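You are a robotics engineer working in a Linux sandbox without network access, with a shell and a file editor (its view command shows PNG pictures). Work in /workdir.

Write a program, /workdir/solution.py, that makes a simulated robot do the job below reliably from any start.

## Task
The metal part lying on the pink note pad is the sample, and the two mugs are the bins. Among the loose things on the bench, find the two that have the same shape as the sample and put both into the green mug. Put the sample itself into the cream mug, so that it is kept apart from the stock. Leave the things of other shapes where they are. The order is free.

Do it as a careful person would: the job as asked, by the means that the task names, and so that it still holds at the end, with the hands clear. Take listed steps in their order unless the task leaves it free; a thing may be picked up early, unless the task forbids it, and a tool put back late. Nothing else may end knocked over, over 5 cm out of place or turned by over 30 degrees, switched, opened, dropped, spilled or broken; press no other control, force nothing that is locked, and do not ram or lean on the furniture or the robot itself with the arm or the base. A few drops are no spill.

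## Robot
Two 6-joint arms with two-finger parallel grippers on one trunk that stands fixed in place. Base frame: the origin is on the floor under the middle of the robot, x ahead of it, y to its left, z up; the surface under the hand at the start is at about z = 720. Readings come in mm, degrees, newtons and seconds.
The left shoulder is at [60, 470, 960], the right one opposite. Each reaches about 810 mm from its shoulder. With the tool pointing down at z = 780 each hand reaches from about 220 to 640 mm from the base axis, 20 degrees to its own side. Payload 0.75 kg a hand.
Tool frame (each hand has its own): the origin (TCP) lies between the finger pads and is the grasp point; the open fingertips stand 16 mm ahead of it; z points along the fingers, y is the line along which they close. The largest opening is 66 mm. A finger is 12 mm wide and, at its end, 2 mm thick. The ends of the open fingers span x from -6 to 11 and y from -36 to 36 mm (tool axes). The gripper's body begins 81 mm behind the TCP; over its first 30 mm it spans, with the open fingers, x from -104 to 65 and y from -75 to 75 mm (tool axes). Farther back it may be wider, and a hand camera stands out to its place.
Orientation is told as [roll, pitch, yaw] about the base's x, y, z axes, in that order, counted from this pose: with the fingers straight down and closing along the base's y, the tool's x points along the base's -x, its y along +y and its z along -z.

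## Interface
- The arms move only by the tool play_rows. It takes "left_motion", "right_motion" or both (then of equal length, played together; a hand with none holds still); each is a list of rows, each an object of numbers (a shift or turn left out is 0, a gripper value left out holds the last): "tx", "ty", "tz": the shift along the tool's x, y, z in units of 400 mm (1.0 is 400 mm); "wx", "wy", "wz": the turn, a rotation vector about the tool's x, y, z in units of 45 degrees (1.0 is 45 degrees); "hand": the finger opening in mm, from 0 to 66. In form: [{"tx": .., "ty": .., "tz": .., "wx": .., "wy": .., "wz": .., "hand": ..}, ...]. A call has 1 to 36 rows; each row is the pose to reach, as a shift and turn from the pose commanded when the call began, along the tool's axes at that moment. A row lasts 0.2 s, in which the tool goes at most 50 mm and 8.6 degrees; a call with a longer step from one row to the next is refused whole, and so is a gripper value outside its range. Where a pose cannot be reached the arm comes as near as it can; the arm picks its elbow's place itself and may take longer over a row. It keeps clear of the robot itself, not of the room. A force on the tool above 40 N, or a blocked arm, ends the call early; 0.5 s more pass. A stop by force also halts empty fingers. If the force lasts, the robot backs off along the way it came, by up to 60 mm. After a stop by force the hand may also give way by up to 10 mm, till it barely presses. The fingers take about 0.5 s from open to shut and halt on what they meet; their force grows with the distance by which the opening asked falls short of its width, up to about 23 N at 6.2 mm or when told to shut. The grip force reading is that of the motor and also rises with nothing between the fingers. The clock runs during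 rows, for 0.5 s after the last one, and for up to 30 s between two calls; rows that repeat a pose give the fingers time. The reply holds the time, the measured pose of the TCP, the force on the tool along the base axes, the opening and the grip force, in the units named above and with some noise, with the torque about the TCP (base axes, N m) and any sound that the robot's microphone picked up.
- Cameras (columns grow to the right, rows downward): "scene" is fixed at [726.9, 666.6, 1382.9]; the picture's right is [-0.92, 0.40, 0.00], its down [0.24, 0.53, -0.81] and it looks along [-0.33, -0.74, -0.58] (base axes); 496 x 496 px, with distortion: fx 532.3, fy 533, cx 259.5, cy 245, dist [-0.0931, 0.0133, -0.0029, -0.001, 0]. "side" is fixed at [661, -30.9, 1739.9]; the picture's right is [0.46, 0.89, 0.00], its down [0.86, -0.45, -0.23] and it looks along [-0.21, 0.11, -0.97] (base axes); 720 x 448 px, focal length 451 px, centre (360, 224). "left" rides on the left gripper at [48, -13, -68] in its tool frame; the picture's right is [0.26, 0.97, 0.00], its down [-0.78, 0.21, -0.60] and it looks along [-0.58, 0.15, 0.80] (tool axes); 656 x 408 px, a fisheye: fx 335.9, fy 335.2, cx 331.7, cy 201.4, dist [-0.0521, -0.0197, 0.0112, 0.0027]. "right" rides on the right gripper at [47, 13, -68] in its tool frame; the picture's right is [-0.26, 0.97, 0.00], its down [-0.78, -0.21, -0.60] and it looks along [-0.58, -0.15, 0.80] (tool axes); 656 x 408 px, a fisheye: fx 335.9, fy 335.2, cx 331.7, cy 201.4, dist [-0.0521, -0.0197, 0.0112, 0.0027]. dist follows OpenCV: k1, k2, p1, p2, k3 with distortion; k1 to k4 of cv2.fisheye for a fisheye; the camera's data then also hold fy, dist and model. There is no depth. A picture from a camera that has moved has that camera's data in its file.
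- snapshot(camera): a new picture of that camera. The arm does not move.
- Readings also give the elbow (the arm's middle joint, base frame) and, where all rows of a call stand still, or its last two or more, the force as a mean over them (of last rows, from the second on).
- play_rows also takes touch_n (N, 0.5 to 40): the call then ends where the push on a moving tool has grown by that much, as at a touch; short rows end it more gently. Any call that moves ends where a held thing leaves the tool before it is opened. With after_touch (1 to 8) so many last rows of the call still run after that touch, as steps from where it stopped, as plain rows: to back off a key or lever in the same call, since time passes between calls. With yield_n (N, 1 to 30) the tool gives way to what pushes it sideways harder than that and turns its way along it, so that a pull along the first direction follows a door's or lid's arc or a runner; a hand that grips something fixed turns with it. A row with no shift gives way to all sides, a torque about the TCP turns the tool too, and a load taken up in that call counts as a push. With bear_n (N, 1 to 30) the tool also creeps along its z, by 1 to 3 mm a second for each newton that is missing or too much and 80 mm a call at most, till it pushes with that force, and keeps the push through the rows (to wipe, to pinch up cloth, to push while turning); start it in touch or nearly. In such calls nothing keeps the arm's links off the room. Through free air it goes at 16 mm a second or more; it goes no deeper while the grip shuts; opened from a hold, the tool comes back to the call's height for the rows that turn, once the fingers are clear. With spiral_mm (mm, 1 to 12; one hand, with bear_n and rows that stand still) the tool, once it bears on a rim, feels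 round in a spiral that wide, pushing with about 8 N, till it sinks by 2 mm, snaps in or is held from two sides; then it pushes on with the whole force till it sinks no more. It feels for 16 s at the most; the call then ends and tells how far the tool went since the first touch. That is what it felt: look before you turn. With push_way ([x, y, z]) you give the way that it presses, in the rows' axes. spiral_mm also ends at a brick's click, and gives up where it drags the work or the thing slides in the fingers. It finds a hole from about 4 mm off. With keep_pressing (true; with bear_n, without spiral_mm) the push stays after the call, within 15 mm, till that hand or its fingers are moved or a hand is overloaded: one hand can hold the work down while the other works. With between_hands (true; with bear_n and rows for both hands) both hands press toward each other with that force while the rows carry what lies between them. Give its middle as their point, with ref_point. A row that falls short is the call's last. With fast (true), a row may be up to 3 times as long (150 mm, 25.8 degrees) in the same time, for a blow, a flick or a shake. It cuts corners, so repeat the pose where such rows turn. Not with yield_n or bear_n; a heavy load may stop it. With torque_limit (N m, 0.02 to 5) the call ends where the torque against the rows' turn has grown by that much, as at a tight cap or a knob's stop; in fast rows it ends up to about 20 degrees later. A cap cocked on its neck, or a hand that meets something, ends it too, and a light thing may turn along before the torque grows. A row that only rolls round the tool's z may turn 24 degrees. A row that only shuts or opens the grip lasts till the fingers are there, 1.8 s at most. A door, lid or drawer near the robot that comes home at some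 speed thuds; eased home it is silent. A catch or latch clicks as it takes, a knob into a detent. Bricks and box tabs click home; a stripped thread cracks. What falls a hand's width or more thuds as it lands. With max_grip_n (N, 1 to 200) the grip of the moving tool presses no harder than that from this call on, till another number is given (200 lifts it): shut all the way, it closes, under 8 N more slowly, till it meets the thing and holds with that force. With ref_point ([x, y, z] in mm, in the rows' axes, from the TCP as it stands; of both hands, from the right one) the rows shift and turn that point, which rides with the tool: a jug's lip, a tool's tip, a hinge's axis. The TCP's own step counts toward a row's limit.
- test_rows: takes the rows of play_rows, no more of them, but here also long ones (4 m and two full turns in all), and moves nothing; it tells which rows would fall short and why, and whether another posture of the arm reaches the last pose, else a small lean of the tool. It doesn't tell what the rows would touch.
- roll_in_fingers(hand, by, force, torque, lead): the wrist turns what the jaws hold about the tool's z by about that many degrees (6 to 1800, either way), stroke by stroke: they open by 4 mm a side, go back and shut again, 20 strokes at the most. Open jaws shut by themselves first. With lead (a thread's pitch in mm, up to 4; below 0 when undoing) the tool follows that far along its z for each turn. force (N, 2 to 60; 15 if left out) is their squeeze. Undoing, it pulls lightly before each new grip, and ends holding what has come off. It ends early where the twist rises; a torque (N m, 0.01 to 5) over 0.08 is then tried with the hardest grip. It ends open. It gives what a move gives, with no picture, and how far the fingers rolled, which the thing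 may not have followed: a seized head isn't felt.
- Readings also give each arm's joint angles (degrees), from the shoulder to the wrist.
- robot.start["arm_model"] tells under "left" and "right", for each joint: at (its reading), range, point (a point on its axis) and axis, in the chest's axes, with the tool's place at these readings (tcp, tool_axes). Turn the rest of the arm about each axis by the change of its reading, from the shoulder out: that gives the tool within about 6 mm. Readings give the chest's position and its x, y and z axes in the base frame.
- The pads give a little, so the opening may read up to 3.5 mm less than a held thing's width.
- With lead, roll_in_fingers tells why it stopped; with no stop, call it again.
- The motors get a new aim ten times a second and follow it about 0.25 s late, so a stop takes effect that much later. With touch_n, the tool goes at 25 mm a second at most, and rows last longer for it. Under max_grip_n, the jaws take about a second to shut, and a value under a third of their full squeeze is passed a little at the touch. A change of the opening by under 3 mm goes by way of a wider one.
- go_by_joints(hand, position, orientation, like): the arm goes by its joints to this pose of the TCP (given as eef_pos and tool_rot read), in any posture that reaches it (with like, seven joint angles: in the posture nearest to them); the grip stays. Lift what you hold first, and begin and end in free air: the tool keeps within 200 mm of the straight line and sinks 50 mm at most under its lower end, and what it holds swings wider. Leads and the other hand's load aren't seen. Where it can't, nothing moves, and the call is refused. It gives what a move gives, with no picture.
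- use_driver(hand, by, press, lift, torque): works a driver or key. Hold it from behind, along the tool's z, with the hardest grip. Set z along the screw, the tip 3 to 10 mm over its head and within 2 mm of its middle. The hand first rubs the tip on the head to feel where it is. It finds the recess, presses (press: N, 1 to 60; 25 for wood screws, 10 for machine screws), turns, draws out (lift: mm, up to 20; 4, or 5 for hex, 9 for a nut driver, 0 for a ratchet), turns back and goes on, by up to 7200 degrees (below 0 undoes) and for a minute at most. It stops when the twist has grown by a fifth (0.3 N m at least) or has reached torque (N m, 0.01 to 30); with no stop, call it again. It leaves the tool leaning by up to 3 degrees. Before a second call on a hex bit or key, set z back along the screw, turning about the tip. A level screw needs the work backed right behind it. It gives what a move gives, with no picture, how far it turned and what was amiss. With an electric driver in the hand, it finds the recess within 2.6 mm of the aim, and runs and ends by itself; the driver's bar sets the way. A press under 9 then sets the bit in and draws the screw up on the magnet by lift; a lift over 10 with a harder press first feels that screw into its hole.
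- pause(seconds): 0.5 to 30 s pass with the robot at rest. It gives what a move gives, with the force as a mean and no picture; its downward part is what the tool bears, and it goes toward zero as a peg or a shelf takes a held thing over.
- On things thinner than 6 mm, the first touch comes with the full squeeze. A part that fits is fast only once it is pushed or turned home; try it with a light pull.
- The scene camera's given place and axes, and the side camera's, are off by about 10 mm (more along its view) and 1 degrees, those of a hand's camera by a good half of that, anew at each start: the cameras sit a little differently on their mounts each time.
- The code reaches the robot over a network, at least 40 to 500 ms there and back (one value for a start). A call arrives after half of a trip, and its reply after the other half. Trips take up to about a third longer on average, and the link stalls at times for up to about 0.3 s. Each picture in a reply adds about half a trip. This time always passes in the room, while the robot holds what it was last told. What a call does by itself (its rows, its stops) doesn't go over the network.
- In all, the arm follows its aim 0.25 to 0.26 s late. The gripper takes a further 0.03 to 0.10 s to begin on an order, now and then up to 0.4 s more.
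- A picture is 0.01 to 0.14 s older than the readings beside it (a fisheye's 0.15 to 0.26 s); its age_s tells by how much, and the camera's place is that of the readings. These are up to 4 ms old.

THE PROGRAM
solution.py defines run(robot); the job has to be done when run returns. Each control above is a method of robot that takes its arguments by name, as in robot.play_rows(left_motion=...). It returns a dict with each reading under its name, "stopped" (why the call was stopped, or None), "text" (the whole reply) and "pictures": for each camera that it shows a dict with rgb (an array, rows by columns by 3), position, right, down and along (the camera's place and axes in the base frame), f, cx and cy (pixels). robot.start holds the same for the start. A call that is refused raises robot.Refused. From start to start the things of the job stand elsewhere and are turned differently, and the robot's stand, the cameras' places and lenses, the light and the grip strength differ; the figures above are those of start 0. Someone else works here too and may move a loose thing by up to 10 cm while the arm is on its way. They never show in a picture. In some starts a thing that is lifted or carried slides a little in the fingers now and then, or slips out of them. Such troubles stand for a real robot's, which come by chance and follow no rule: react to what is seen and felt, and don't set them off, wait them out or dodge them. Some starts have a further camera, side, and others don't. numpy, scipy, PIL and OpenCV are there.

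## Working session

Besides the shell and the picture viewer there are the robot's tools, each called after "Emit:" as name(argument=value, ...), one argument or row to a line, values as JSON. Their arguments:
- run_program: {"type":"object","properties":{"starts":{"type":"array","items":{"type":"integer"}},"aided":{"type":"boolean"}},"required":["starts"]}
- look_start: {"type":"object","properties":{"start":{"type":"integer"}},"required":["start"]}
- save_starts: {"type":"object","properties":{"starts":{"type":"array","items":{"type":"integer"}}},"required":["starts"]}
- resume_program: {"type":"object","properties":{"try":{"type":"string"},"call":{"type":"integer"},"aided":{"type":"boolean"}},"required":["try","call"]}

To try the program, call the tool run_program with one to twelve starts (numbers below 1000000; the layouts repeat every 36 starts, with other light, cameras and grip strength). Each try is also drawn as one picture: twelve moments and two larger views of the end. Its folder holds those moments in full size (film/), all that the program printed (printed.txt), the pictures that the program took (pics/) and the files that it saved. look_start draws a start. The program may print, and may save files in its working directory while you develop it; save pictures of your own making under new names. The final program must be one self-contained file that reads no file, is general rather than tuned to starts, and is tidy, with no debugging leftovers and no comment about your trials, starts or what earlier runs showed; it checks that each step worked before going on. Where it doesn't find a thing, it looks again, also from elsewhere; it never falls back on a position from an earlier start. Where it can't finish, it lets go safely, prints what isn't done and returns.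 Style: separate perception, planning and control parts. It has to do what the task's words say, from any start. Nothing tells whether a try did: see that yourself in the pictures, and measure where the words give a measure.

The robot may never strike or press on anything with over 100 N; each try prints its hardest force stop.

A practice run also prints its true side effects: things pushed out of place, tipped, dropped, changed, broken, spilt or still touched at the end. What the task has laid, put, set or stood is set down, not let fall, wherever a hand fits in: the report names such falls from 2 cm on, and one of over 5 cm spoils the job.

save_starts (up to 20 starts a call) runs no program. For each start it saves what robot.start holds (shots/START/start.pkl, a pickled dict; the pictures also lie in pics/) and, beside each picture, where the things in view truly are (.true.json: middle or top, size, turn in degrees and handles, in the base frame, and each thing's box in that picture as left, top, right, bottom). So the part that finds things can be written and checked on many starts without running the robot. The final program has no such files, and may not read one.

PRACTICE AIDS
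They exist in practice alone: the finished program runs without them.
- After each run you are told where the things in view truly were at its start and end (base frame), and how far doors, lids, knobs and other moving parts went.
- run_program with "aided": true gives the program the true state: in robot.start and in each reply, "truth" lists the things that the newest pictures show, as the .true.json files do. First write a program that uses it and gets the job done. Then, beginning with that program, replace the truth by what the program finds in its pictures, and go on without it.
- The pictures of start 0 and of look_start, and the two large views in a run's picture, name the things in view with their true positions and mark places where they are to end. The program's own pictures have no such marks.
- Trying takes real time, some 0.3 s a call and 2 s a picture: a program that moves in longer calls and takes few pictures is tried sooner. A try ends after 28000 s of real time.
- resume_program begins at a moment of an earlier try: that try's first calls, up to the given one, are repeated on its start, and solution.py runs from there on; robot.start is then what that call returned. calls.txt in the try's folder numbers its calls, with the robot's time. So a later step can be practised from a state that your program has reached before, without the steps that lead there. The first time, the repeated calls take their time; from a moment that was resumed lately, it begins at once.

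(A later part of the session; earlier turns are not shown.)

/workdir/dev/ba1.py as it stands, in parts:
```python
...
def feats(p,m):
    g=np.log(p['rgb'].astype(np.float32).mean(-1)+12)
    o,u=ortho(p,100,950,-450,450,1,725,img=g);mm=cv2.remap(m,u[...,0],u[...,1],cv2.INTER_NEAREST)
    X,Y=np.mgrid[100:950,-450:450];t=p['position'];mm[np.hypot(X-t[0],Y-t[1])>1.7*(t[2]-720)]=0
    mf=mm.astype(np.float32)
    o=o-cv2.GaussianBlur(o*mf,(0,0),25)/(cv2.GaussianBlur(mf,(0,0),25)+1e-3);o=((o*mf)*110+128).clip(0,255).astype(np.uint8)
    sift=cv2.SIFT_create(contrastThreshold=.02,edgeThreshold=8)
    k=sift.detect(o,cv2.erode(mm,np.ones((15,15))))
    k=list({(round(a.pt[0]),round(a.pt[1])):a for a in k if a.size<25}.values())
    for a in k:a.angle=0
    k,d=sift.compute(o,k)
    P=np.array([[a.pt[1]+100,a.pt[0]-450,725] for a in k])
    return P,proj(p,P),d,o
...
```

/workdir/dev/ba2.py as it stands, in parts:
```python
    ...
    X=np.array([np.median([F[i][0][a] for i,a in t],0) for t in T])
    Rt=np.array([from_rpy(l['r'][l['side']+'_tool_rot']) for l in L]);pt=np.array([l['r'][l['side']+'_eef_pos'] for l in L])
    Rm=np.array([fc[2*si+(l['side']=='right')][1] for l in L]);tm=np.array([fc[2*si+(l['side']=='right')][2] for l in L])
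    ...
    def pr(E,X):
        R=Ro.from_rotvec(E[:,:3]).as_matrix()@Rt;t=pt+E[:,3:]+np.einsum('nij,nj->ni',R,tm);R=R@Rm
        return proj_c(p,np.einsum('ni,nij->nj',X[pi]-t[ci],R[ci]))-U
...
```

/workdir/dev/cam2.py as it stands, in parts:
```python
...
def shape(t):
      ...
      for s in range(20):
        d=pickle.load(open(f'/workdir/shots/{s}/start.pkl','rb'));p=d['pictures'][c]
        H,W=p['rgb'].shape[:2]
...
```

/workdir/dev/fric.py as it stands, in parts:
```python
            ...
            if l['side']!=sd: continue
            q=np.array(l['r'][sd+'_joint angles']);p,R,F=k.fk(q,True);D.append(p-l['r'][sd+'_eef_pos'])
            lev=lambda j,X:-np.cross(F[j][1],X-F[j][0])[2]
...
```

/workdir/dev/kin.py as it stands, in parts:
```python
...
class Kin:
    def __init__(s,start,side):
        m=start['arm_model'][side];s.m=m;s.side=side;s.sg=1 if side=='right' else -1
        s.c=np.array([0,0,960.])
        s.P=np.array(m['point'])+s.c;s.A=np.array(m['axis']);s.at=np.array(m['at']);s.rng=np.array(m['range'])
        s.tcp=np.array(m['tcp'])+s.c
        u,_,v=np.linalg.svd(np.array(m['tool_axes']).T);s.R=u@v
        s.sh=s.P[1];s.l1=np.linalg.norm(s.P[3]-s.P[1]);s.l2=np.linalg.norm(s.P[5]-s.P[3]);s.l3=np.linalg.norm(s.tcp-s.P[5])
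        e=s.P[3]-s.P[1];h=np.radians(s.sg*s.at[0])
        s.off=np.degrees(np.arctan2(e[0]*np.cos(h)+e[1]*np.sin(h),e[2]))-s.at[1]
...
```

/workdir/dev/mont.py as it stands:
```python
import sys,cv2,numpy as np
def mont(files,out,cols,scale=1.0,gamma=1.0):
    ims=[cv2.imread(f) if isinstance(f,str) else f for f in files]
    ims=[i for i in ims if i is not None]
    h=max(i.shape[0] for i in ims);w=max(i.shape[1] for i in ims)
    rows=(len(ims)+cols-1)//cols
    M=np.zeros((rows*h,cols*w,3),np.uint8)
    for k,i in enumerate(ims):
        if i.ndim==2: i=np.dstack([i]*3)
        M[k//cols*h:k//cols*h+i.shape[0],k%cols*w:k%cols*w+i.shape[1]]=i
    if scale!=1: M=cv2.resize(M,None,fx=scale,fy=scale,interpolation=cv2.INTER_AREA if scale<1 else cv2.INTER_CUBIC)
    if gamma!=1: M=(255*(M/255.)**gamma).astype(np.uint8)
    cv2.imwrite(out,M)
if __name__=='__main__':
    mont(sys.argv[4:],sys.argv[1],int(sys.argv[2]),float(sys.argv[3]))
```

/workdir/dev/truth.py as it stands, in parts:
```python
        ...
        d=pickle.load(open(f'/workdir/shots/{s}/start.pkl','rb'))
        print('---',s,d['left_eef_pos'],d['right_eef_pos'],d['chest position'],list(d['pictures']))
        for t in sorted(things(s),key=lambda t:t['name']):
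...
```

View /workdir/start0/pics/000_scene.png

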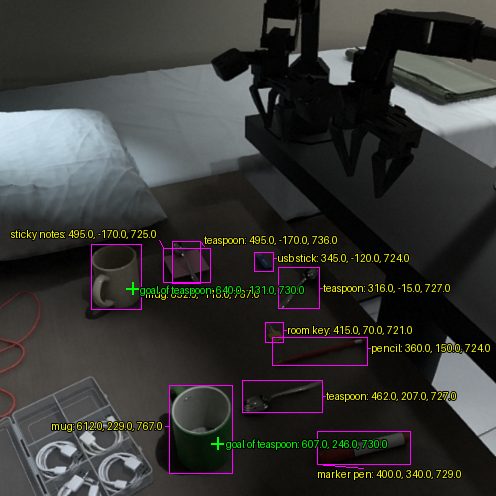

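View /workdir/start0/pics/000_right.png

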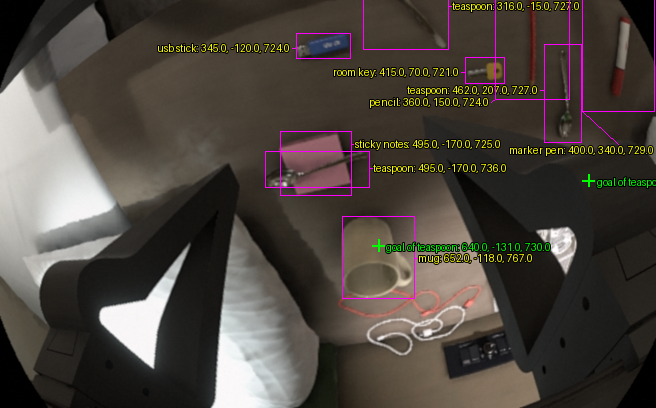

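```bash
mkdir -p /workdir/src && cd /workdir/src && cat > a_geometry.py <<'EOF'
"""Put the two spoons that match the sample into the green mug and the sample into the cream mug.

Parts: geometry, arm model, perception, planning, control, and the job that ties them together.
Lengths are in mm and angles in degrees. A pose is a 4 x 4 matrix in the base frame.
"""
import itertools
from dataclasses import dataclass, field

import cv2
import numpy as np
from scipy import ndimage, sparse
from scipy.optimize import least_squares, minimize
from scipy.sparse.csgraph import connected_components
from scipy.sparse.linalg import spsolve
from scipy.spatial.transform import Rotation

SIDES = ("left", "right")
BENCH_Z = 720.0
FULL_OPENING = 66.0


# ======================================================================================
# Geometry
# ======================================================================================

def shift(x=0.0, y=0.0, z=0.0):
    """A pure shift; arrays give a stack of poses."""
    offset = np.stack(np.broadcast_arrays(x, y, z), -1)
    pose = np.tile(np.eye(4), offset.shape[:-1] + (1, 1))
    pose[..., :3, 3] = offset
    return pose


def turn(axis, angle):
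    """A pure turn about "x", "y" or "z"; an array gives a stack of poses."""
    i, j = {"x": (1, 2), "y": (2, 0), "z": (0, 1)}[axis]
    angle = np.radians(angle)
    pose = np.tile(np.eye(4), np.shape(angle) + (1, 1))
    pose[..., i, i] = pose[..., j, j] = np.cos(angle)
    pose[..., j, i] = np.sin(angle)
    pose[..., i, j] = -np.sin(angle)
    return pose


def make_pose(position, axes):
    pose = shift(*np.moveaxis(np.asarray(position, float), -1, 0))
    pose[..., :3, :3] = axes
    return pose


def nudge(values):
    """The pose given by a shift and a rotation vector, six numbers in all."""
    return make_pose(values[:3], Rotation.from_rotvec(values[3:], degrees=True).as_matrix())


def turn_vector(pose):
    return Rotation.from_matrix(pose[..., :3, :3]).as_rotvec(degrees=True)


def place(pose):
    return pose[..., :3, 3]


def transform(pose, points):
    """Points (n, 3) carried by a pose, or by each of a stack of poses."""
    return points @ np.swapaxes(pose[..., :3, :3], -1, -2) + pose[..., None, :3, 3]


def length(vectors):
    return np.linalg.norm(vectors, axis=-1)


def unit(vectors):
    return vectors / (length(vectors)[..., None] + 1e-12)


def combinations(*values):
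    """Every combination of the given values, as one flat array for each."""
    return [grid.ravel() for grid in np.meshgrid(*values, indexing="ij")]


inverse = np.linalg.inv
FINGERS_DOWN = turn("y", 180)


def pose_from_reading(position, angles):
    return make_pose(position, Rotation.from_euler("xyz", angles, degrees=True).as_matrix()) @ FINGERS_DOWN


def reading_angles(pose):
    return Rotation.from_matrix((pose @ FINGERS_DOWN)[:3, :3]).as_euler("xyz", degrees=True)


# ======================================================================================
# Arm model
# ======================================================================================

class ArmModel:
    """Kinematics of one arm, with the errors that calibration finds in its readings.

    Joints: waist, shoulder, elbow, forearm roll, wrist pitch and wrist roll.
    """

    USED = [0, 1, 3, 4, 5, 6]
    # How large each error may be: joint zeros, sag, place of the base, seat of the camera.
    ZERO, SAG, BASE, SEAT = slice(0, 6), slice(6, 10), slice(10, 16), slice(16, 22)
    SPREAD = np.array([2.5, 0.8, 0.8, 3, 3, 3] + [0.3] * 4 + [20, 20, 10, 0.15, 0.15, 0.15]
                      + [0.7, 0.7, 1.0, 0.3, 0.3, 0.3])

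    def __init__(self, start, side):
        model = start["arm_model"][side]
        chest = np.array(start["chest position"])
        points = np.array(model["point"]) + chest
        self.side = side
        self.outward = 1 if side == "left" else -1
        self.shoulder = points[1]
        upper = points[3] - points[1]
        self.upper, self.fore = length(upper), length(points[5] - points[3])
        self.hand = length(np.array(model["tcp"]) + chest - points[5])
        self.signs = np.array([-self.outward, 1, 1, -self.outward, 1, -self.outward])
        ahead = turn("z", self.signs[0] * model["at"][0])[:3, 0]
        self.crook = np.degrees(np.arctan2(upper @ ahead, upper[2])) - model["at"][1]
        self.limits = np.sort(np.array(model["range"])[self.USED] * self.signs[:, None]).T
        self.errors = np.zeros(len(self.SPREAD))
        self.mount = inverse(self.read_pose(start)) @ camera_pose(start["pictures"][side])

    def read_joints(self, reply):
        return np.array(reply[self.side + "_joint angles"])[self.USED] * self.signs

    def read_pose(self, reply):
        return pose_from_reading(reply[self.side + "_eef_pos"], reply[self.side + "_tool_rot"])

    def robot_joints(self, joints):
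        return np.insert(joints * self.signs, 2, 0.0).tolist()

    def frames(self, joints):
        """Poses of the elbow, the wrist and the tool."""
        q = np.moveaxis(joints, -1, 0)
        elbow = (shift(*self.shoulder) @ turn("z", q[0]) @ turn("y", q[1] + self.crook)
                 @ shift(z=self.upper))
        wrist = elbow @ turn("y", q[2] - self.crook) @ shift(z=self.fore) @ turn("z", q[3])
        return elbow, wrist, wrist @ turn("y", q[4]) @ turn("z", q[5]) @ shift(z=self.hand)

    def forward(self, joints):
        return self.frames(joints)[2]

    def solve(self, pose, bend=1):
        """Joints that read as this pose, the wrist bent to the given sign; NaN out of reach."""
        wrist = place(pose) - self.hand * pose[..., :3, 2] - self.shoulder
        cosine = (length(wrist) ** 2 - self.upper ** 2 - self.fore ** 2) / (2 * self.upper * self.fore)
        elbow = np.arccos(np.where(abs(cosine) < 1, cosine, np.nan))
        lean = np.degrees(np.arctan2(length(wrist[..., :2]), wrist[..., 2])
                          - np.arctan2(self.fore * np.sin(elbow), self.upper + self.fore * np.cos(elbow)))
        elbow = np.degrees(elbow)
        waist = np.degrees(np.arctan2(wrist[..., 1], wrist[..., 0]))
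        rest = turn("y", -lean - elbow) @ turn("z", -waist) @ pose
        hand = np.degrees([np.arctan2(bend * rest[..., 1, 2], bend * rest[..., 0, 2]),
                           bend * np.arccos(np.clip(rest[..., 2, 2], -1, 1)),
                           np.arctan2(bend * rest[..., 2, 1], -bend * rest[..., 2, 0])])
        return np.stack([waist, lean - self.crook, elbow + self.crook, *hand], -1)

    def levers(self, joints):
        """Lever of the arm's weight about the shoulder, elbow, forearm roll and wrist pitch."""
        elbow, wrist, tool = self.frames(joints)
        weight = place(wrist) + 90 * tool[..., :3, 2]

        def lever(point, pivot, axis):
            return np.cross(point - pivot, axis)[..., 2]

        across = elbow[..., :3, 1]
        return np.stack([lever(weight, self.shoulder, across) + 0.8 * lever(place(elbow), self.shoulder, across),
                         lever(weight, place(elbow), across),
                         lever(weight, place(wrist), wrist[..., :3, 2]),
                         lever(weight, place(wrist), wrist[..., :3, 1])], -1)

    def joint_errors(self, joints, errors):
        sag = np.zeros(np.shape(joints))
        sag[..., 1:5] = errors[self.SAG] * self.levers(joints) / [500, 300, 90, 90]
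        return errors[self.ZERO] + sag

    def base_error(self, errors):
        return shift(*self.shoulder) @ nudge(errors[self.BASE]) @ shift(*-self.shoulder)

    def true_pose(self, joints, errors=None):
        """Where the tool really is when the joints read like this."""
        errors = self.errors if errors is None else errors
        return self.base_error(errors) @ self.forward(joints + self.joint_errors(joints, errors))

    def true_camera(self, joints, errors=None):
        errors = self.errors if errors is None else errors
        return self.true_pose(joints, errors) @ nudge(errors[self.SEAT]) @ self.mount

    def joints_for(self, pose, bend=1):
        """The joint readings at which the tool really has this pose."""
        joints = self.solve(inverse(self.base_error(self.errors)) @ pose, bend)
        return joints - self.joint_errors(joints, self.errors)

    def exact_joints(self, reply):
        """The joint readings, their rounding taken out by the finer reading of the tool's place."""
        rounded = self.read_joints(reply)
        solved = self.solve(self.read_pose(reply), 1 if rounded[4] >= 0 else -1)
        return solved if np.all(abs(solved - rounded) < 1) else rounded

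    def slack(self, joints):
        """Distance of the joints from their nearest limit; negative out of reach."""
        room = np.minimum(joints - self.limits[0], self.limits[1] - joints)
        room[..., 2] = joints[..., 2] - self.crook - 10
        return np.nan_to_num(room.min(-1), nan=-1.0)


EOF
cat > b_calib.py <<'EOF'
# ======================================================================================
# Perception: pictures and calibration
# ======================================================================================

# One finger in the tool frame, y counted from its inner face: outline edges and convex pieces.
FINGER_EDGES = np.array([[[18.74, 21.87, -38.0], [6.44, 1.47, 16.94]],
                         [[6.76, 0.2, 16.94], [-3.24, -0.47, 15.16]],
                         [[-3.02, -0.29, 15.16], [-26.87, 6.37, -54.0]]])
FINGER_PIECES = [
    np.array([[-3, -0.3, 15.2], [-27, 6.4, -54], [6.4, 1.5, 17], [18.7, 22, -38], [6.5, 0.3, 17],
              [18.5, 5, -39], [-20, 27, -54]]),
    np.array([[x, y, z] for y in (6.0, 33.0) for x, z in
              [(18, -39), (25, -44), (27, -50), (24, -57), (15, -64), (10, -90), (-24, -90), (-24, -54)]])]


def camera_pose(picture):
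    axes = np.array([picture["right"], picture["down"], picture["along"]], float).T
    return make_pose(picture["position"], Rotation.from_matrix(axes).as_matrix())


def sample(image, pixels):
    """Values of an image at pixel positions of any shape; zero outside it."""
    flat = pixels.reshape(-1, 2).astype(np.float32)
    rows = np.pad(flat, ((0, -len(flat) % 1024), (0, 0))).reshape(-1, 1024, 2)
    values = cv2.remap(image, rows, None, cv2.INTER_LINEAR)
    return values.reshape((-1,) + image.shape[2:])[:len(flat)].reshape(pixels.shape[:-1] + image.shape[2:])


def blur(image, sigma):
    return cv2.GaussianBlur(image, (0, 0), sigma)


def gradient(image):
    """Slopes along columns and rows, in a new last axis."""
    return np.stack([cv2.Scharr(image, -1, 1, 0), cv2.Scharr(image, -1, 0, 1)], -1) / 32


class Lens:
    """The fisheye lens of a hand camera."""

    def __init__(self, picture):
        self.focal = np.array([picture["f"], picture["fy"]])
        self.centre = np.array([picture["cx"], picture["cy"]])
        self.series = list(picture["dist"])[::-1] + [1.0]
        self.shape = picture["rgb"].shape[:2]

    def project(self, points):
        radius = length(points[..., :2]) + 1e-9
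        angle = np.minimum(np.arctan2(radius, points[..., 2]), 1.5)
        scale = angle * np.polyval(self.series, angle ** 2) / radius
        return points[..., :2] * scale[..., None] * self.focal + self.centre

    def rays(self, pixels):
        flat = (pixels - self.centre) / self.focal
        angle = bent = length(flat)
        for _ in range(8):
            angle = bent / np.polyval(self.series, angle ** 2)
        return np.concatenate([unit(flat) * np.sin(angle)[..., None], np.cos(angle)[..., None]], -1)

    def field(self):
        """The part of the picture inside the lens's dark border."""
        rows, columns = np.indices(self.shape)
        inside = np.hypot(columns - self.centre[0], rows - self.centre[1]) < 0.51 * self.shape[1]
        return cv2.erode(inside.astype(np.uint8), np.ones((5, 5)), borderValue=0)

    def hide(self, mask, corners):
        """Clear from a mask what a convex body, given in the camera's frame, covers."""
        steps = np.linspace(0, 1, 7)[:, None, None, None]
        points = (corners[:, None] * steps + corners[None] * (1 - steps)).reshape(-1, 3)
        points = points[points[:, 2] > 1]
        if len(points):
            cv2.fillConvexPoly(mask, cv2.convexHull(self.project(points).astype(np.int32)), 0)


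class View:
    """One picture of a hand camera, with the posture that it was taken in."""

    def __init__(self, picture, model, joints, opening):
        self.rgb = np.asarray(picture["rgb"])
        self.lens = Lens(picture)
        self.model, self.joints, self.opening = model, joints, opening
        self.grey = np.log(self.rgb.astype(np.float32).mean(-1) + 12)
        self.locate()

    def locate(self):
        """Work out, with the present calibration, the camera's pose and what the fingers leave free."""
        self.pose = self.model.true_camera(self.joints)
        free = self.lens.field()
        for piece, sign in itertools.product(FINGER_PIECES, (-1, 1)):
            corners = (piece + [0, self.opening / 2, 0]) * [1, sign, 1]
            self.lens.hide(free, transform(inverse(self.model.mount), corners))
        self.free = cv2.erode(free, np.ones((9, 9))).astype(np.float32)

    def project(self, points):
        return self.lens.project((points - place(self.pose)) @ self.pose[:3, :3])

    def cast(self, pixels, height):
        """Where the rays of these pixels meet a level plane."""
        rays = self.lens.rays(pixels) @ self.pose[:3, :3].T
        reach = (height - self.pose[2, 3]) / np.minimum(rays[..., 2], -1e-3)
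        return place(self.pose) + rays * reach[..., None]


class Sheet:
    """A level grid on which views are laid out: columns run along x and rows along y."""

    def __init__(self, low, high, step, height):
        self.low, self.step, self.height = np.array(low, float), step, height
        x, y = np.meshgrid(np.arange(low[0], high[0], step), np.arange(low[1], high[1], step))
        self.points = np.stack([x, y, np.full(x.shape, height)], -1)

    def cells(self, points):
        return (points[..., :2] - self.low) / self.step

    def position(self, cells):
        flat = self.low + np.asarray(cells) * self.step
        return np.concatenate([flat, np.full(flat.shape[:-1] + (1,), self.height)], -1)

    def lay(self, view, flattest=30):
        """The pixel of each cell in a view, and whether the view sees that cell steeply enough."""
        pixels = view.project(self.points)
        steep = unit(place(view.pose) - self.points)[..., 2] > np.sin(np.radians(flattest))
        return pixels, steep & (sample(view.free, pixels) > 0.99)


WORK_AREA = ((110, -470), (900, 470))


def fit_mount(views):
    """The camera's pose on the hand, from the outline of the open fingers in its pictures."""
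    lens, given = views[0].lens, views[0].model.mount
    mean = np.mean([view.rgb.astype(np.float32).mean(-1) for view in views], 0)
    field = lens.field().astype(np.float32)
    points, tangents = [], []
    for (first, last), count in zip(FINGER_EDGES + [0, views[0].opening / 2, 0], (20, 8, 20)):
        for sign in (-1, 1):
            points.append(np.linspace(first, last, count + 2)[1:-1] * [1, sign, 1])
            tangents.append(np.tile(sign * unit(last - first) * [1, sign, 1], (count, 1)))
    points, tangents = np.vstack(points), np.vstack(tangents)

    def outline(mount):
        pixels = lens.project(transform(inverse(mount), points))
        along = unit(lens.project(transform(inverse(mount), points + tangents)) - pixels)
        return pixels, along[..., ::-1] * [-1, 1]

    lateral = np.arange(-12.0, 12.1)
    mounts = given @ shift(*combinations(lateral, lateral, np.arange(-19.5, 20, 1.5)))
    pixels, outward = outline(mounts)
    slopes = gradient(blur(np.log(mean + 12), 2.5)) * field[..., None]
    rise = (sample(slopes, pixels) * outward).sum(-1)
    mount = mounts[np.tanh(rise / 0.03).mean(-1).argmax()]

    slopes = gradient(blur(mean, 0.8))
    offset = np.r_[place(inverse(given) @ mount), 0, 0, 0]
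    for span in (7, 4, 2.5):
        pixels, outward = outline(given @ nudge(offset))
        probes = pixels[:, None] + np.arange(-span, span + 0.01, 0.25)[:, None] * outward[:, None]
        rise = np.maximum((sample(slopes, probes) * outward[:, None]).sum(-1), 1e-3) ** 4
        edge = (probes * rise[..., None]).sum(1) / rise.sum(1)[:, None]
        seen = sample(field, probes).min(1) > 0.99

        def misfit(values):
            gaps = ((outline(given @ nudge(values))[0] - edge) * outward).sum(-1)[seen]
            return np.r_[gaps, 2 * values / [5, 5, 8, 0.5, 0.5, 0.5]]

        result = least_squares(misfit, offset, loss="soft_l1")
        offset = result.x
    return given @ nudge(offset), np.median(abs(result.fun))


def landmarks(view):
    """Distinct spots of the bench in a view: rough places, camera rays and descriptors."""
    sheet = Sheet(*WORK_AREA, 1.0, BENCH_Z + 5)
    pixels, seen = sheet.lay(view)
    weight = seen.astype(np.float32)
    grey = sample(view.grey, pixels)
    grey -= cv2.blur(grey * weight, (75, 75)) / (cv2.blur(weight, (75, 75)) + 1e-3)
    image = np.clip(grey * weight * 110 + 128, 0, 255).astype(np.uint8)
    sift = cv2.SIFT_create(contrastThreshold=0.015, edgeThreshold=8)
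    spots = sift.detect(image, cv2.erode(seen.astype(np.uint8), np.ones((15, 15))))
    spots = {tuple(np.round(spot.pt)): spot for spot in spots if spot.size < 25}.values()
    spots = sorted(spots, key=lambda spot: -spot.response)[:500]
    if len(spots) < 8:
        return None
    for spot in spots:
        spot.angle = 0
    spots, descriptors = sift.compute(image, spots)
    places = sheet.position([spot.pt for spot in spots])
    return places, unit(transform(inverse(view.pose), places)), descriptors


def match_landmarks(first, second):
    """Index pairs of the spots that two views have in common."""
    near = (length(first[0][:, None] - second[0][None]) < 110).astype(np.uint8)
    pairs = np.array([(found[0].queryIdx, found[0].trainIdx)
                      for found in cv2.BFMatcher().knnMatch(first[2], second[2], 2, near)
                      if len(found) == 2 and found[0].distance < 0.75 * found[1].distance], int).reshape(-1, 2)
    if len(pairs) < 8:
        return pairs[:0]
    _, agree = cv2.findHomography(first[0][pairs[:, 0], :2], second[0][pairs[:, 1], :2], cv2.RANSAC, 5)
    return pairs[agree.ravel() > 0] if agree is not None and agree.sum() >= 7 else pairs[:0]


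def link_views(views):
    """Sightings of spots that several views share: view index, spot index, rough place and ray."""
    found = [(index, marks) for index, marks in enumerate(map(landmarks, views)) if marks]
    starts = np.cumsum([0] + [len(marks[0]) for _, marks in found])
    links = np.vstack([np.zeros((0, 2), int)] + [match_landmarks(found[i][1], found[j][1]) + starts[[i, j]]
                                                 for i, j in itertools.combinations(range(len(found)), 2)])
    if not len(links):
        return None
    graph = sparse.coo_matrix((np.ones(len(links)), links.T), shape=(starts[-1],) * 2)
    spot = connected_components(graph, directed=False)[1]
    seen_in = np.repeat([index for index, _ in found], np.diff(starts))
    keep = np.bincount(spot)[spot] >= 2
    places, rays = (np.vstack([marks[k] for _, marks in found])[keep] for k in (0, 1))
    return seen_in[keep], np.unique(spot[keep], return_inverse=True)[1], places, rays


def calibrate(models, views, sightings):
    """Bundle adjustment of both arms' errors; gives the number of sightings that fit, for each view."""
    seen_in, spot, places, rays = sightings
    spots = np.array([np.median(places[spot == index], 0) for index in range(spot.max() + 1)])
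    size, count = len(ArmModel.SPREAD), len(spot)
    owner = np.array([models.index(view.model) for view in views])
    joints = np.array([view.joints for view in views])
    columns = np.hstack([owner[seen_in, None] * size + np.arange(size), 2 * size + spot[:, None] * 3 + np.arange(3)])
    indices = (np.repeat(np.arange(3 * count), size + 3), np.repeat(columns, 3, 0).ravel())
    focal = views[0].lens.focal[0]
    for step in range(16):
        cameras, effects = np.zeros((len(views), 4, 4)), np.zeros((len(views), size, 6))
        for index, model in enumerate(models):
            own = owner == index
            cameras[own] = model.true_camera(joints[own])
            for k, change in enumerate(np.eye(size) * 0.01):
                moved = model.true_camera(joints[own], model.errors + change)
                effects[own, k] = np.hstack([place(moved) - place(cameras[own]),
                                             np.radians(turn_vector(moved @ inverse(cameras[own])))]) / 0.01
        lines = spots[spot] - place(cameras)[seen_in]
        expected, observed = unit(lines), np.einsum("nij,nj->ni", cameras[seen_in, :3, :3], rays)
        misses = (expected - observed) * focal
        weight = 1 / np.hypot(1, length(misses) / max(1.0, 30 * 0.6 ** step))
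        by_spot = (np.eye(3) - expected[:, :, None] * expected[:, None]) / length(lines)[:, None, None]
        by_error = -effects[seen_in, :, :3] @ by_spot - np.cross(effects[seen_in, :, 3:], observed[:, None])
        entries = np.concatenate([np.swapaxes(by_error, 1, 2), by_spot], 2) * (focal * weight)[:, None, None]
        jacobian = sparse.csr_matrix((entries.ravel(), indices))
        heights = spots[:, 2] - np.median(spots[:, 2])
        strays = np.r_[models[0].errors, models[1].errors, np.outer(heights, [0, 0, 1]).ravel()]
        stiffness = np.r_[np.tile(ArmModel.SPREAD, 2), np.tile([1e3, 1e3, 100], len(spots))] ** -2.0
        change = spsolve((jacobian.T @ jacobian + sparse.diags(stiffness)).tocsc(),
                         -jacobian.T @ (misses * weight[:, None]).ravel() - stiffness * strays)
        for index, model in enumerate(models):
            model.errors += change[index * size:(index + 1) * size]
        spots += change[2 * size:].reshape(-1, 3)
    fitting = length(misses) < 1.5
    return np.bincount(seen_in[fitting], minlength=len(views)), spots[np.bincount(spot, fitting) >= 3]


EOF
cat > /workdir/dev/load.py <<'EOF'
import glob,sys,pickle,time
sys.path.insert(0,'/workdir/dev')
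for _f in sorted(glob.glob('/workdir/src/*.py')): exec(compile(open(_f).read(),_f,'exec'))
from mont import mont
np.set_printoptions(precision=1,suppress=True,linewidth=220)
EOF
cat > /workdir/dev/t_cal.py <<'EOF'
from load import *
fc=pickle.load(open('/workdir/dev/fingcams.pkl','rb'))
for si,s in enumerate((0,15,16)):
    d=pickle.load(open(f'/workdir/runs/004_start{s}/cal.pkl','rb'));L=d['log']
    res=[]
    for sel in (range(28),range(0,9),range(9,18),range(18,27)):
        M=[ArmModel(d['start'],sd) for sd in SIDES]
        V=[];t0=time.time()
        for j,m in enumerate(M):
            v=[View(L[28*j+i]['pic'],m,m.exact_joints(L[28*j+i]['r']),66) for i in sel]
            m.mount,e=fit_mount(v);V+=v
            print('  mount',place(m.mount),fc[2*si+j][2],'%.2f'%e,turn_vector(make_pose([0,0,0],m.mount[:3,:3]@fc[2*si+j][1].T)))
        for v in V:v.locate()
        t1=time.time();S=link_views(V);t2=time.time();n,X=calibrate(M,V,S);t3=time.time()
        print(s,'t %.1f %.1f %.1f'%(t1-t0,t2-t1,t3-t2),len(S[0]),n.sum(),n if len(n)<20 else '',np.percentile(X[:,2],[5,10,25,50]))
        for m in M: print('   ',m.errors)
        G=shift(*combinations([300,400,480],[0,150,250],[735]))[:,None]@turn('z',np.array([0,90,170,-90]))@FINGERS_DOWN
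        G=G.reshape(-1,4,4)
        P=[]
        for m in M:
            g=G.copy();g[:,1,3]*=m.outward;q=m.solve(g);ok=m.slack(q)>0;P.append(place(m.true_pose(q[ok]))-place(g[ok]))
        print('    mean err',[p.mean(0) for p in P],'at start',[place(m.true_pose(m.exact_joints(d['start'])))-d['start'][m.side+'_eef_pos'] for m in M])
        P=np.vstack(P);res.append(P);D=P-res[0];print('    vs all',D.mean(0),D.std(0),abs(D-D.mean(0)).max(0))
EOF
cd /workdir/dev && python3 t_cal.py
```

```text
  mount [ 46.1 -13.7 -70.3] [ 45.8 -13.9 -70.2] 0.17 [-0.1 -0.2  0. ]
  mount [ 50.5  14.5 -80.2] [ 50.4  14.7 -80.4] 0.11 [-0.1 -0.2 -0.1]
0 t 2.2 29.7 3.1 12548 5257  [719.1 721.3 727.5 732.6]
    [-0.7  0.5 -0.6  1.8 -1.9 -1.9  0.1  0.3  0.2 -0.1  0.1 -1.3  3.8  0.   0.  -0.   1.1  0.4  1.   0.   0.3 -0. ]
    [ 0.4  0.4 -0.7 -1.  -1.7  0.   0.1  0.2  0.2 -0.  -0.1  1.2  3.7 -0.   0.   0.   1.3  0.2  0.6 -0.1  0.3  0. ]
    mean err [array([ 4.1, -6.7,  0.3]), array([4.2, 6.5, 0.9])] at start [array([ 6.5, -7. ,  1.1]), array([5.1, 7.3, 1.5])]
    vs all [0. 0. 0.] [0. 0. 0.] [0. 0. 0.]
  mount [ 46.1 -13.7 -70.3] [ 45.8 -13.9 -70.2] 0.18 [-0.1 -0.2  0. ]
  mount [ 50.5  14.5 -80.2] [ 50.4  14.7 -80.4] 0.11 [-0.1 -0.2 -0.1]
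0 t 1.1 6.5 0.9 2243 1590 [131 117  46  81  78  60  73 105  43 143 103 105  63  84  67  89  74 128] [718.8 720.2 722.7 727.6]
    [-0.5  0.2 -0.2  1.9 -1.9 -1.6  0.1  0.   0.1 -0.1 -0.5 -1.6 -1.6 -0.   0.1 -0.   1.   0.6  0.5  0.   0.3 -0. ]
    [ 0.4  0.7 -0.7 -1.  -1.6 -0.1  0.  -0.   0.1  0.   0.5  1.6  0.1  0.  -0.   0.   1.2  0.2  0.6 -0.   0.2 -0. ]
    mean err [array([ 4.8, -6. , -3.4]), array([ 5.5,  7. , -2.7])] at start [array([ 7.1, -5.8, -2.6]), array([ 6.4,  8. , -1.6])]
    vs all [ 1.   0.6 -3.7] [0.6 0.3 0.4] [1.3 0.6 0.8]
  mount [ 46.1 -13.7 -70.3] [ 45.8 -13.9 -70.2] 0.18 [-0.1 -0.2  0. ]
  mount [ 50.5  14.5 -80.2] [ 50.4  14.7 -80.4] 0.12 [-0.1 -0.2 -0.1]
0 t 1.0 6.6 1.0 2552 1893 [ 98 140 148  85 153  50 150  61  82 139 117  93  92 111  89  97  84 104] [718.2 719.6 723.  727.6]
    [-0.8  0.2 -0.4  1.8 -1.7 -1.9  0.1  0.   0.2  0.  -0.8 -0.8 -2.5  0.1 -0.  -0.   1.   0.2  0.8  0.1  0.3 -0. ]
    [ 0.5  0.  -0.2 -1.  -1.7  0.1  0.1 -0.1  0.1 -0.1  0.8  0.8 -1.8 -0.1  0.   0.   1.1  0.1  0.4 -0.1  0.3  0. ]
    mean err [array([ 3.3, -6.7, -4.2]), array([ 3.9,  6.2, -3.4])] at start [array([ 4.8, -6.4, -3. ]), array([ 4.5,  6.8, -2.8])]
    vs all [-0.5 -0.1 -4.4] [0.3 0.4 0.3] [0.5 1.  0.8]
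  mount [ 46.1 -13.7 -70.3] [ 45.8 -13.9 -70.2] 0.17 [-0.1 -0.2  0. ]
  mount [ 50.5  14.5 -80.2] [ 50.4  14.7 -80.4] 0.11 [-0.1 -0.2 -0.1]
0 t 1.1 6.5 1.0 2293 1639 [ 66  98  77  83 127 143  82  59  70 102  80 122  72  88  84 122  86  78] [727.2 728.  732.1 736.7]
    [-0.5  0.  -0.1  1.8 -1.9 -1.8  0.1  0.1  0.1 -0.2 -0.4 -1.1  5.6  0.  -0.  -0.   1.3  0.2  0.6  0.   0.2 -0. ]
    [ 0.4  0.6 -0.5 -1.  -1.7 -0.3  0.  -0.1 -0.  -0.   0.4  1.1  8.1  0.   0.   0.   1.   0.2 -0.1 -0.   0.4 -0. ]
    mean err [array([ 4.6, -5.1,  4.7]), array([4.9, 6.5, 4.9])] at start [array([ 6.1, -4.8,  5. ]), array([6.2, 7.7, 6. ])]
    vs all [0.6 0.8 4.2] [0.5 0.9 0.4] [1.1 1.3 0.9]
  mount [ 43.  -12.3 -72.2] [ 42.5 -12.7 -72.1] 0.12 [ 0.1 -0.3  0.2]
  mount [ 42.5  18.9 -60.3] [ 42.3  18.7 -59.8] 0.17 [-0.  -0.1  0. ]
15 t 1.9 33.5 3.0 12260 5178  [727.9 729.7 734.6 740. ]
    [ 0.8 -0.3 -0.  -5.6 -0.3 -4.3  0.   0.   0.  -0.1  2.9  3.1  7.1 -0.1 -0.   0.   1.6  0.2  0.4  0.   0.4 -0. ]
    [-1.2 -0.1 -0.5  1.3  2.9 -1.4 -0.1  0.2  0.  -0.1 -2.9 -3.6  5.   0.1  0.1 -0.   1.4  0.7  0.5  0.2  0.1 -0. ]
    mean err [array([-0.2, -4.4, 10.9]), array([ -3.5, -12.1,   8.6])] at start [array([-8.1, -3.5, 11.4]), array([ -7.7, -12.7,   8.3])]
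    vs all [0. 0. 0.] [0. 0. 0.] [0. 0. 0.]
  mount [ 42.9 -12.2 -72.2] [ 42.5 -12.7 -72.1] 0.17 [ 0.1 -0.2  0.2]
  mount [ 42.5  18.9 -60.3] [ 42.3  18.7 -59.8] 0.24 [-0.1 -0.1  0. ]
15 t 1.1 6.6 0.9 2172 1565 [126  74  68 121  92 129  61  40  93  62 127  70  64 108 107  73  59  91] [723.1 723.7 726.7 730.9]
    [ 1.1 -0.6  0.3 -5.5 -0.3 -4.1  0.1 -0.1 -0.2 -0.1  0.7  2.7  0.7 -0.1 -0.   0.   0.9  0.4  0.5 -0.1  0.3 -0. ]
    [-0.9 -0.1 -0.5  1.3  2.9 -1.3 -0.   0.1 -0.1  0.  -0.7 -2.7  0.2  0.1  0.1 -0.   1.   0.7  0.8  0.2  0.2 -0. ]
    mean err [array([-0.6, -2.3,  5.3]), array([-2.8, -9.8,  3.3])] at start [array([-8. , -1.8,  5.8]), array([ -6.5, -10.1,   3.4])]
    vs all [ 0.1  2.2 -5.5] [0.9 0.4 0.2] [1.5 0.7 0.4]
  mount [ 43.  -12.3 -72.2] [ 42.5 -12.7 -72.1] 0.12 [ 0.1 -0.3  0.2]
  mount [ 42.5  19.  -60.3] [ 42.3  18.7 -59.8] 0.19 [ 0.  -0.1  0.1]
15 t 1.1 6.8 0.9 2442 1739 [144 128  76 149  78  66 162  55 165  93 109  69  97  88  68  84  58  50] [723.2 725.2 728.3 734.2]
    [ 1.2 -0.7  0.2 -5.6 -0.1 -4.3 -0.1 -0.2  0.  -0.1  0.5  3.4  0.2 -0.1 -0.1  0.   1.1  0.2  1.2  0.   0.5 -0. ]
    [-1.   0.1 -0.4  1.2  3.  -1.7 -0.1 -0.2  0.1 -0.1 -0.5 -3.4  1.7  0.1  0.1 -0.   0.8  0.3  0.3  0.2  0.2 -0. ]
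    mean err [array([ 0.1, -2.5,  7.4]), array([ -2.3, -11.2,   4.3])] at start [array([-8.8, -0.9,  7.8]), array([ -5.6, -11.1,   4.9])]
    vs all [ 0.8  1.4 -3.9] [0.7 0.6 0.7] [1.5 1.2 1.6]
  mount [ 42.9 -12.4 -72.2] [ 42.5 -12.7 -72.1] 0.14 [ 0.1 -0.2  0.1]
  mount [ 42.5  18.9 -60.3] [ 42.3  18.7 -59.8] 0.18 [-0.  -0.1  0. ]
15 t 1.2 6.6 0.9 2236 1542 [ 79  66 128  52 147  93  42  66 125 120  68  77  83  77  92 113  52  62] [727.1 728.3 731.9 736.6]
    [ 1.1 -0.8  0.2 -5.6 -0.4 -4.3  0.1  0.2 -0.  -0.1  0.4  2.7  5.5 -0.  -0.1  0.   0.8 -0.   0.2  0.   0.5 -0. ]
    [-1.  -0.4 -0.1  1.4  2.9 -1.5 -0.   0.1  0.2 -0.2 -0.4 -2.7  5.   0.   0.1 -0.   1.8  0.4  0.5  0.2  0.2 -0. ]
    mean err [array([-1.3, -3. , 11. ]), array([ -3.5, -11. ,   8.7])] at start [array([-9.6, -2.1, 10.6]), array([ -7.4, -11.1,   7.9])]
    vs all [-0.6  1.3  0.1] [0.7 0.5 0.2] [1.1 0.9 0.3]
  mount [ 48.9 -17.3 -80.1] [ 49.1 -17.4 -80.2] 0.12 [-0.  -0.   0.1]
  mount [ 47.   13.7 -72.8] [ 47.3  13.6 -72.9] 0.13 [-0.1  0.1 -0.1]
16 t 1.8 27.0 2.3 11033 4338  [718.8 721.8 726.1 731.5]
    [ 0.3  0.   0.2  0.3  0.8  1.5  0.  -0.1 -0.1  0.  -0.9  2.3 -0.7 -0.1 -0.1  0.   1.3  0.3  0.1  0.2  0.3  0. ]
    [-0.4  0.2 -0.4  3.2 -0.8  5.1 -0.   0.3  0.   0.   0.9 -2.2  3.   0.1  0.1 -0.   1.2  0.4  0.3 -0.   0.2  0.1]
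    mean err [array([-0.9,  7.2, -0.8]), array([-0.4,  4.7,  2.3])] at start [array([ 0.1,  7.1, -0.8]), array([-3.2,  6.2,  2.7])]
    vs all [0. 0. 0.] [0. 0. 0.] [0. 0. 0.]
  mount [ 48.9 -17.3 -80.1] [ 49.1 -17.4 -80.2] 0.14 [-0.  -0.   0.1]
  mount [ 47.   13.6 -72.9] [ 47.3  13.6 -72.9] 0.15 [-0.2  0.1 -0.1]
16 t 1.1 5.8 0.8 2243 1486 [137  65  81 109  81  95  55  41  66  47 119  60  59 102  93  69  73 134] [724.5 725.2 728.4 734.4]
    [ 0.4 -0.3  0.3  0.4  0.8  1.6  0.1  0.  -0.1 -0.1 -0.4  0.   2.5 -0.1 -0.1  0.   1.   0.5 -0.2  0.3  0.3  0. ]
    [-0.5 -0.6  0.2  3.2 -0.7  5.   0.2 -0.   0.   0.1  0.4 -0.   3.7  0.1  0.1 -0.   1.   0.2  0.4  0.1  0.1  0.1]
    mean err [array([-0.4,  5.9,  3.2]), array([-0.6,  4.7,  5.8])] at start [array([0.4, 6.2, 2.8]), array([-4.4,  5.7,  6. ])]
    vs all [ 0.1 -0.6  3.7] [0.6 0.7 0.3] [1.3 1.1 0.6]
  mount [ 48.9 -17.3 -80.1] [ 49.1 -17.4 -80.2] 0.12 [-0.  -0.   0.1]
  mount [ 47.   13.7 -72.8] [ 47.3  13.6 -72.9] 0.15 [-0.1  0.1 -0. ]
16 t 1.0 5.8 0.8 2273 1541 [106 119  63 125  44  64 108  51 116 121 112  83 126  73  51  92  50  37] [721.7 722.8 725.5 730.8]
    [ 0.3 -0.1  0.   0.4  0.8  1.5  0.1  0.1 -0.2 -0.1 -0.5  1.4  0.3 -0.  -0.1  0.   1.1 -0.2  0.6  0.1  0.2  0. ]
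    [-0.4 -0.2  0.   3.2 -0.8  5.1  0.   0.  -0.  -0.1  0.5 -1.4  1.2  0.   0.1 -0.   0.8  0.5  0.7 -0.1  0.2  0.1]
    mean err [array([-0.7,  5.8, -0.1]), array([-0.5,  4.4,  2.5])] at start [array([ 0.1,  5.9, -0.1]), array([-4.2,  5.8,  2.5])]
    vs all [-0.  -0.8  0.4] [0.4 0.6 0.4] [0.8 1.  0.9]
  mount [ 48.9 -17.4 -80.1] [ 49.1 -17.4 -80.2] 0.15 [-0.1  0.   0.1]
  mount [ 47.   13.7 -72.8] [ 47.3  13.6 -72.9] 0.13 [-0.1  0.1 -0. ]
16 t 1.1 6.2 0.8 2231 1518 [ 68  54 102  61 133  83  56  76 106  59  63 123  86  73 110 100  59 106] [718.6 720.4 724.1 729.2]
    [ 0.3  0.1 -0.1  0.4  0.8  1.7 -0.  -0.  -0.2 -0.1 -0.8  1.9 -0.3  0.  -0.   0.   0.8  0.5  0.5  0.2  0.2  0. ]
    [-0.5 -0.2 -0.2  3.2 -0.8  5.1  0.1  0.2  0.1  0.1  0.8 -1.9  1.6 -0.   0.1 -0.   0.9  0.5 -0.1 -0.1  0.3  0.1]
    mean err [array([-0.1,  5.8, -0.6]), array([0.5, 3.4, 2.3])] at start [array([ 0.4,  5.6, -0.4]), array([-3.4,  5.2,  2.5])]
    vs all [ 0.8 -1.3  0.1] [0.4 0.2 0.2] [0.7 0.4 0.6]
```

```bash
cd /workdir/dev && cat > t_cal.py <<'EOF'
from load import *
N=nudge([1.1,0,.5,0,.3,0])
print(np.round(transform(N,FINGER_EDGES.reshape(-1,3)),1).tolist());print([np.round(transform(N,p),1).tolist() for p in FINGER_PIECES])
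FINGER_EDGES[:]=transform(N,FINGER_EDGES.reshape(-1,3)).reshape(3,2,3)
for si,s in enumerate((0,15,16)):
    d=pickle.load(open(f'/workdir/runs/004_start{s}/cal.pkl','rb'));L=d['log']
    res=[]
    for sel in (range(28),range(0,9),range(9,18),range(18,27)):
        M=[ArmModel(d['start'],sd) for sd in SIDES]
        V=[];t0=time.time()
        for j,m in enumerate(M):
            v=[View(L[28*j+i]['pic'],m,m.exact_joints(L[28*j+i]['r']),66) for i in sel]
            m.mount,e=fit_mount(v);V+=v
        for v in V:v.locate()
        S=link_views(V)
        for b in (2,.01):
            ArmModel.SPREAD[10:16]=[b]*3+[b/20]*3
            for m in M:m.errors[:]=0
            n,X=calibrate(M,V,S)
            print(s,b,len(S[0]),n.sum(),np.percentile(X[:,2],[5,10,25,50]))
            if len(V)>20:
                for m in M: print('   ',m.errors)
            G=shift(*combinations([300,400,480],[0,150,250],[735]))[:,None]@turn('z',np.array([0,90,170,-90]))@FINGERS_DOWN
            G=G.reshape(-1,4,4)
            P=[]
            for m in M:
                g=G.copy();g[:,1,3]*=m.outward;q=m.solve(g);ok=m.slack(q)>0;P.append(place(m.true_pose(q[ok]))-place(g[ok]))
            P=np.vstack(P);res.append(P);D=P-res[min(1,len(res)-1)];print('    vs all',D.mean(0),D.std(0),abs(D-D.mean(0)).max(0))
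        if len(V)>20: pickle.dump([(m.mount,m.errors) for m in M],open(f'cal{s}.pkl','wb'))
EOF
python3 t_cal.py
```

```text
[[19.6, 21.9, -37.6], [7.6, 1.5, 17.4], [7.9, 0.2, 17.4], [-2.1, -0.5, 15.7], [-1.8, -0.3, 15.7], [-26.1, 6.4, -53.4]]
[[[-1.8, -0.3, 15.7], [-26.2, 6.4, -53.4], [7.6, 1.5, 17.5], [19.6, 22.0, -37.6], [7.7, 0.3, 17.5], [19.4, 5.0, -38.6], [-19.2, 27.0, -53.4]], [[18.9, 6.0, -38.6], [25.9, 6.0, -43.6], [27.8, 6.0, -49.6], [24.8, 6.0, -56.6], [15.8, 6.0, -63.6], [10.6, 6.0, -89.6], [-23.4, 6.0, -89.4], [-23.2, 6.0, -53.4], [18.9, 33.0, -38.6], [25.9, 33.0, -43.6], [27.8, 33.0, -49.6], [24.8, 33.0, -56.6], [15.8, 33.0, -63.6], [10.6, 33.0, -89.6], [-23.4, 33.0, -89.4], [-23.2, 33.0, -53.4]]]
0 2 12602 5181 [716.5 718.3 723.7 729.3]
    [-0.7  0.3 -0.4  1.8 -1.9 -1.9  0.1  0.2  0.2 -0.1 -0.  -0.5 -0.4 -0.   0.  -0.   0.3  0.4  0.5  0.1  0.  -0. ]
    [ 0.5  0.6 -0.8 -1.  -1.7  0.   0.   0.3  0.1 -0.1  0.   0.5  0.6  0.   0.   0.   0.4  0.2 -0.4 -0.1  0.   0. ]
    vs all [0. 0. 0.] [0. 0. 0.] [0. 0. 0.]
0 0.01 12602 5180 [716.6 718.2 723.7 729.3]
    [-0.7  0.4 -0.5  1.8 -1.9 -1.9  0.1  0.2  0.3 -0.1 -0.  -0.  -0.   0.  -0.  -0.   0.4  0.4  0.6  0.1  0.  -0. ]
    [ 0.5  0.6 -0.8 -1.  -1.7  0.   0.   0.3  0.1 -0.1  0.   0.   0.   0.   0.   0.   0.5  0.2 -0.6 -0.1  0.   0. ]
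    vs all [0. 0. 0.] [0. 0. 0.] [0. 0. 0.]
0 2 2353 1678 [718.4 720.1 722.3 727.6]
    vs all [0.8 0.5 0.1] [0.5 0.2 0.4] [1.  0.6 0.7]
0 0.01 2353 1677 [718.2 720.  722.1 728. ]
    vs all [0.6 0.5 0.1] [0.3 0.3 0.4] [0.7 0.5 0.8]
0 2 2564 1903 [718.2 720.2 724.1 729.1]
    vs all [-0.4 -0.8  0.2] [0.5 0.3 0.3] [1.2 0.8 0.4]
0 0.01 2564 1901 [718.1 720.1 723.9 728.9]
    vs all [-0.5 -0.8  0. ] [0.5 0.3 0.2] [1.1 0.9 0.4]
0 2 2317 1611 [718.9 720.3 724.1 728.9]
    vs all [ 1.4 -0.4  0.7] [0.5 0.6 0.3] [0.9 1.  0.7]
0 0.01 2317 1614 [718.7 720.1 724.  728.7]
    vs all [ 1.3 -0.5  0.7] [0.4 0.8 0.3] [0.8 1.1 0.6]
15 2 12141 5024 [720.9 723.1 727.7 733.3]
    [ 1.1 -0.2 -0.  -5.6 -0.3 -4.3  0.  -0.  -0.  -0.1  0.   2.7  0.9 -0.1 -0.   0.   0.7  0.3 -0.3  0.   0.1 -0. ]
    [-0.9 -0.4 -0.2  1.4  2.9 -1.4 -0.   0.1  0.1 -0.1 -0.  -2.7 -1.6  0.   0.1 -0.   0.2  0.4  0.   0.2 -0.1 -0. ]
    vs all [0. 0. 0.] [0. 0. 0.] [0. 0. 0.]
15 0.01 12141 5010 [722.4 724.4 729.  734.6]
    [ 1.3 -0.6  0.2 -5.6 -0.2 -4.2  0.1 -0.1 -0.1 -0.3  0.   0.   0.  -0.   0.   0.   0.6  0.3 -1.1 -0.   0.1 -0. ]
    [-1.1 -0.7 -0.   1.4  2.9 -1.6  0.1  0.2  0.2 -0.1 -0.  -0.  -0.  -0.   0.  -0.  -0.1  0.2  0.4  0.2 -0.1 -0. ]
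    vs all [0. 0. 0.] [0. 0. 0.] [0. 0. 0.]
15 2 2239 1594 [722.3 723.8 725.7 730.2]
    vs all [0.2 1.6 0.9] [0.6 0.8 0.9] [1.  1.  1.4]
15 0.01 2239 1588 [722.7 724.3 726.4 730.4]
    vs all [0.6 1.7 1. ] [0.6 0.3 0.7] [0.9 0.5 1. ]
15 2 2404 1713 [722.5 723.8 726.6 732.4]
    vs all [1.5 0.5 0.2] [0.3 1.3 1.9] [0.6 1.7 3. ]
15 0.01 2404 1704 [722.4 723.7 726.6 732.3]
    vs all [ 2.6  0.7 -0.5] [0.6 1.  1.7] [1.2 1.7 2.9]
15 2 2353 1592 [722.7 723.6 726.4 731.5]
    vs all [-0.3  0.1  1.4] [0.3 1.3 1.2] [0.6 1.6 1.8]
15 0.01 2353 1578 [724.1 725.1 728.  733.3]
    vs all [ 0.4 -0.3  2.1] [0.3 0.5 0.7] [0.5 0.7 1.1]
16 2 11197 4437 [719.4 721.6 725.7 730.8]
    [ 0.2  0.1  0.2  0.3  0.8  1.5 -0.  -0.1 -0.1  0.  -0.   1.8 -0.9 -0.  -0.1  0.   0.3  0.2 -0.2  0.2 -0.   0. ]
    [-0.5 -0.  -0.3  3.2 -0.8  5.   0.   0.2  0.1  0.1  0.  -1.8  1.   0.   0.1 -0.   0.1  0.3 -0.3 -0.  -0.   0.1]
    vs all [0. 0. 0.] [0. 0. 0.] [0. 0. 0.]
16 0.01 11197 4438 [720.  722.2 726.1 731.6]
    [ 0.4 -0.   0.2  0.4  0.8  1.6  0.  -0.1 -0.1  0.  -0.   0.  -0.   0.  -0.   0.   0.1  0.2  0.1  0.2 -0.   0. ]
    [-0.6 -0.4 -0.1  3.2 -0.7  4.9  0.2  0.2  0.1  0.   0.  -0.   0.   0.   0.  -0.   0.1  0.1 -0.8 -0.  -0.   0. ]
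    vs all [0. 0. 0.] [0. 0. 0.] [0. 0. 0.]
16 2 2105 1413 [719.3 719.8 722.4 728.2]
    vs all [-0.8  0.9  0.6] [0.4 0.5 0.2] [0.7 1.  0.4]
16 0.01 2105 1414 [719.4 719.9 722.5 728.3]
    vs all [-0.6  0.9  0.7] [0.4 0.4 0.2] [0.8 0.9 0.3]
16 2 2334 1534 [720.2 721.1 724.3 729. ]
    vs all [-0.5 -0.3  0.2] [0.3 0.3 0.5] [0.6 0.7 1.1]
16 0.01 2334 1534 [720.3 721.2 724.5 729. ]
    vs all [-0.2 -0.4  0.1] [0.3 0.2 0.4] [0.6 0.4 0.8]
16 2 2266 1568 [718.7 720.6 723.3 729.2]
    vs all [-0.1 -1.   0.4] [0.5 0.4 0.4] [1.  0.6 0.7]
16 0.01 2266 1567 [719.6 721.8 724.9 730. ]
    vs all [ 0.2 -1.2  0.6] [0.4 0.2 0.3] [0.7 0.4 0.4]
```

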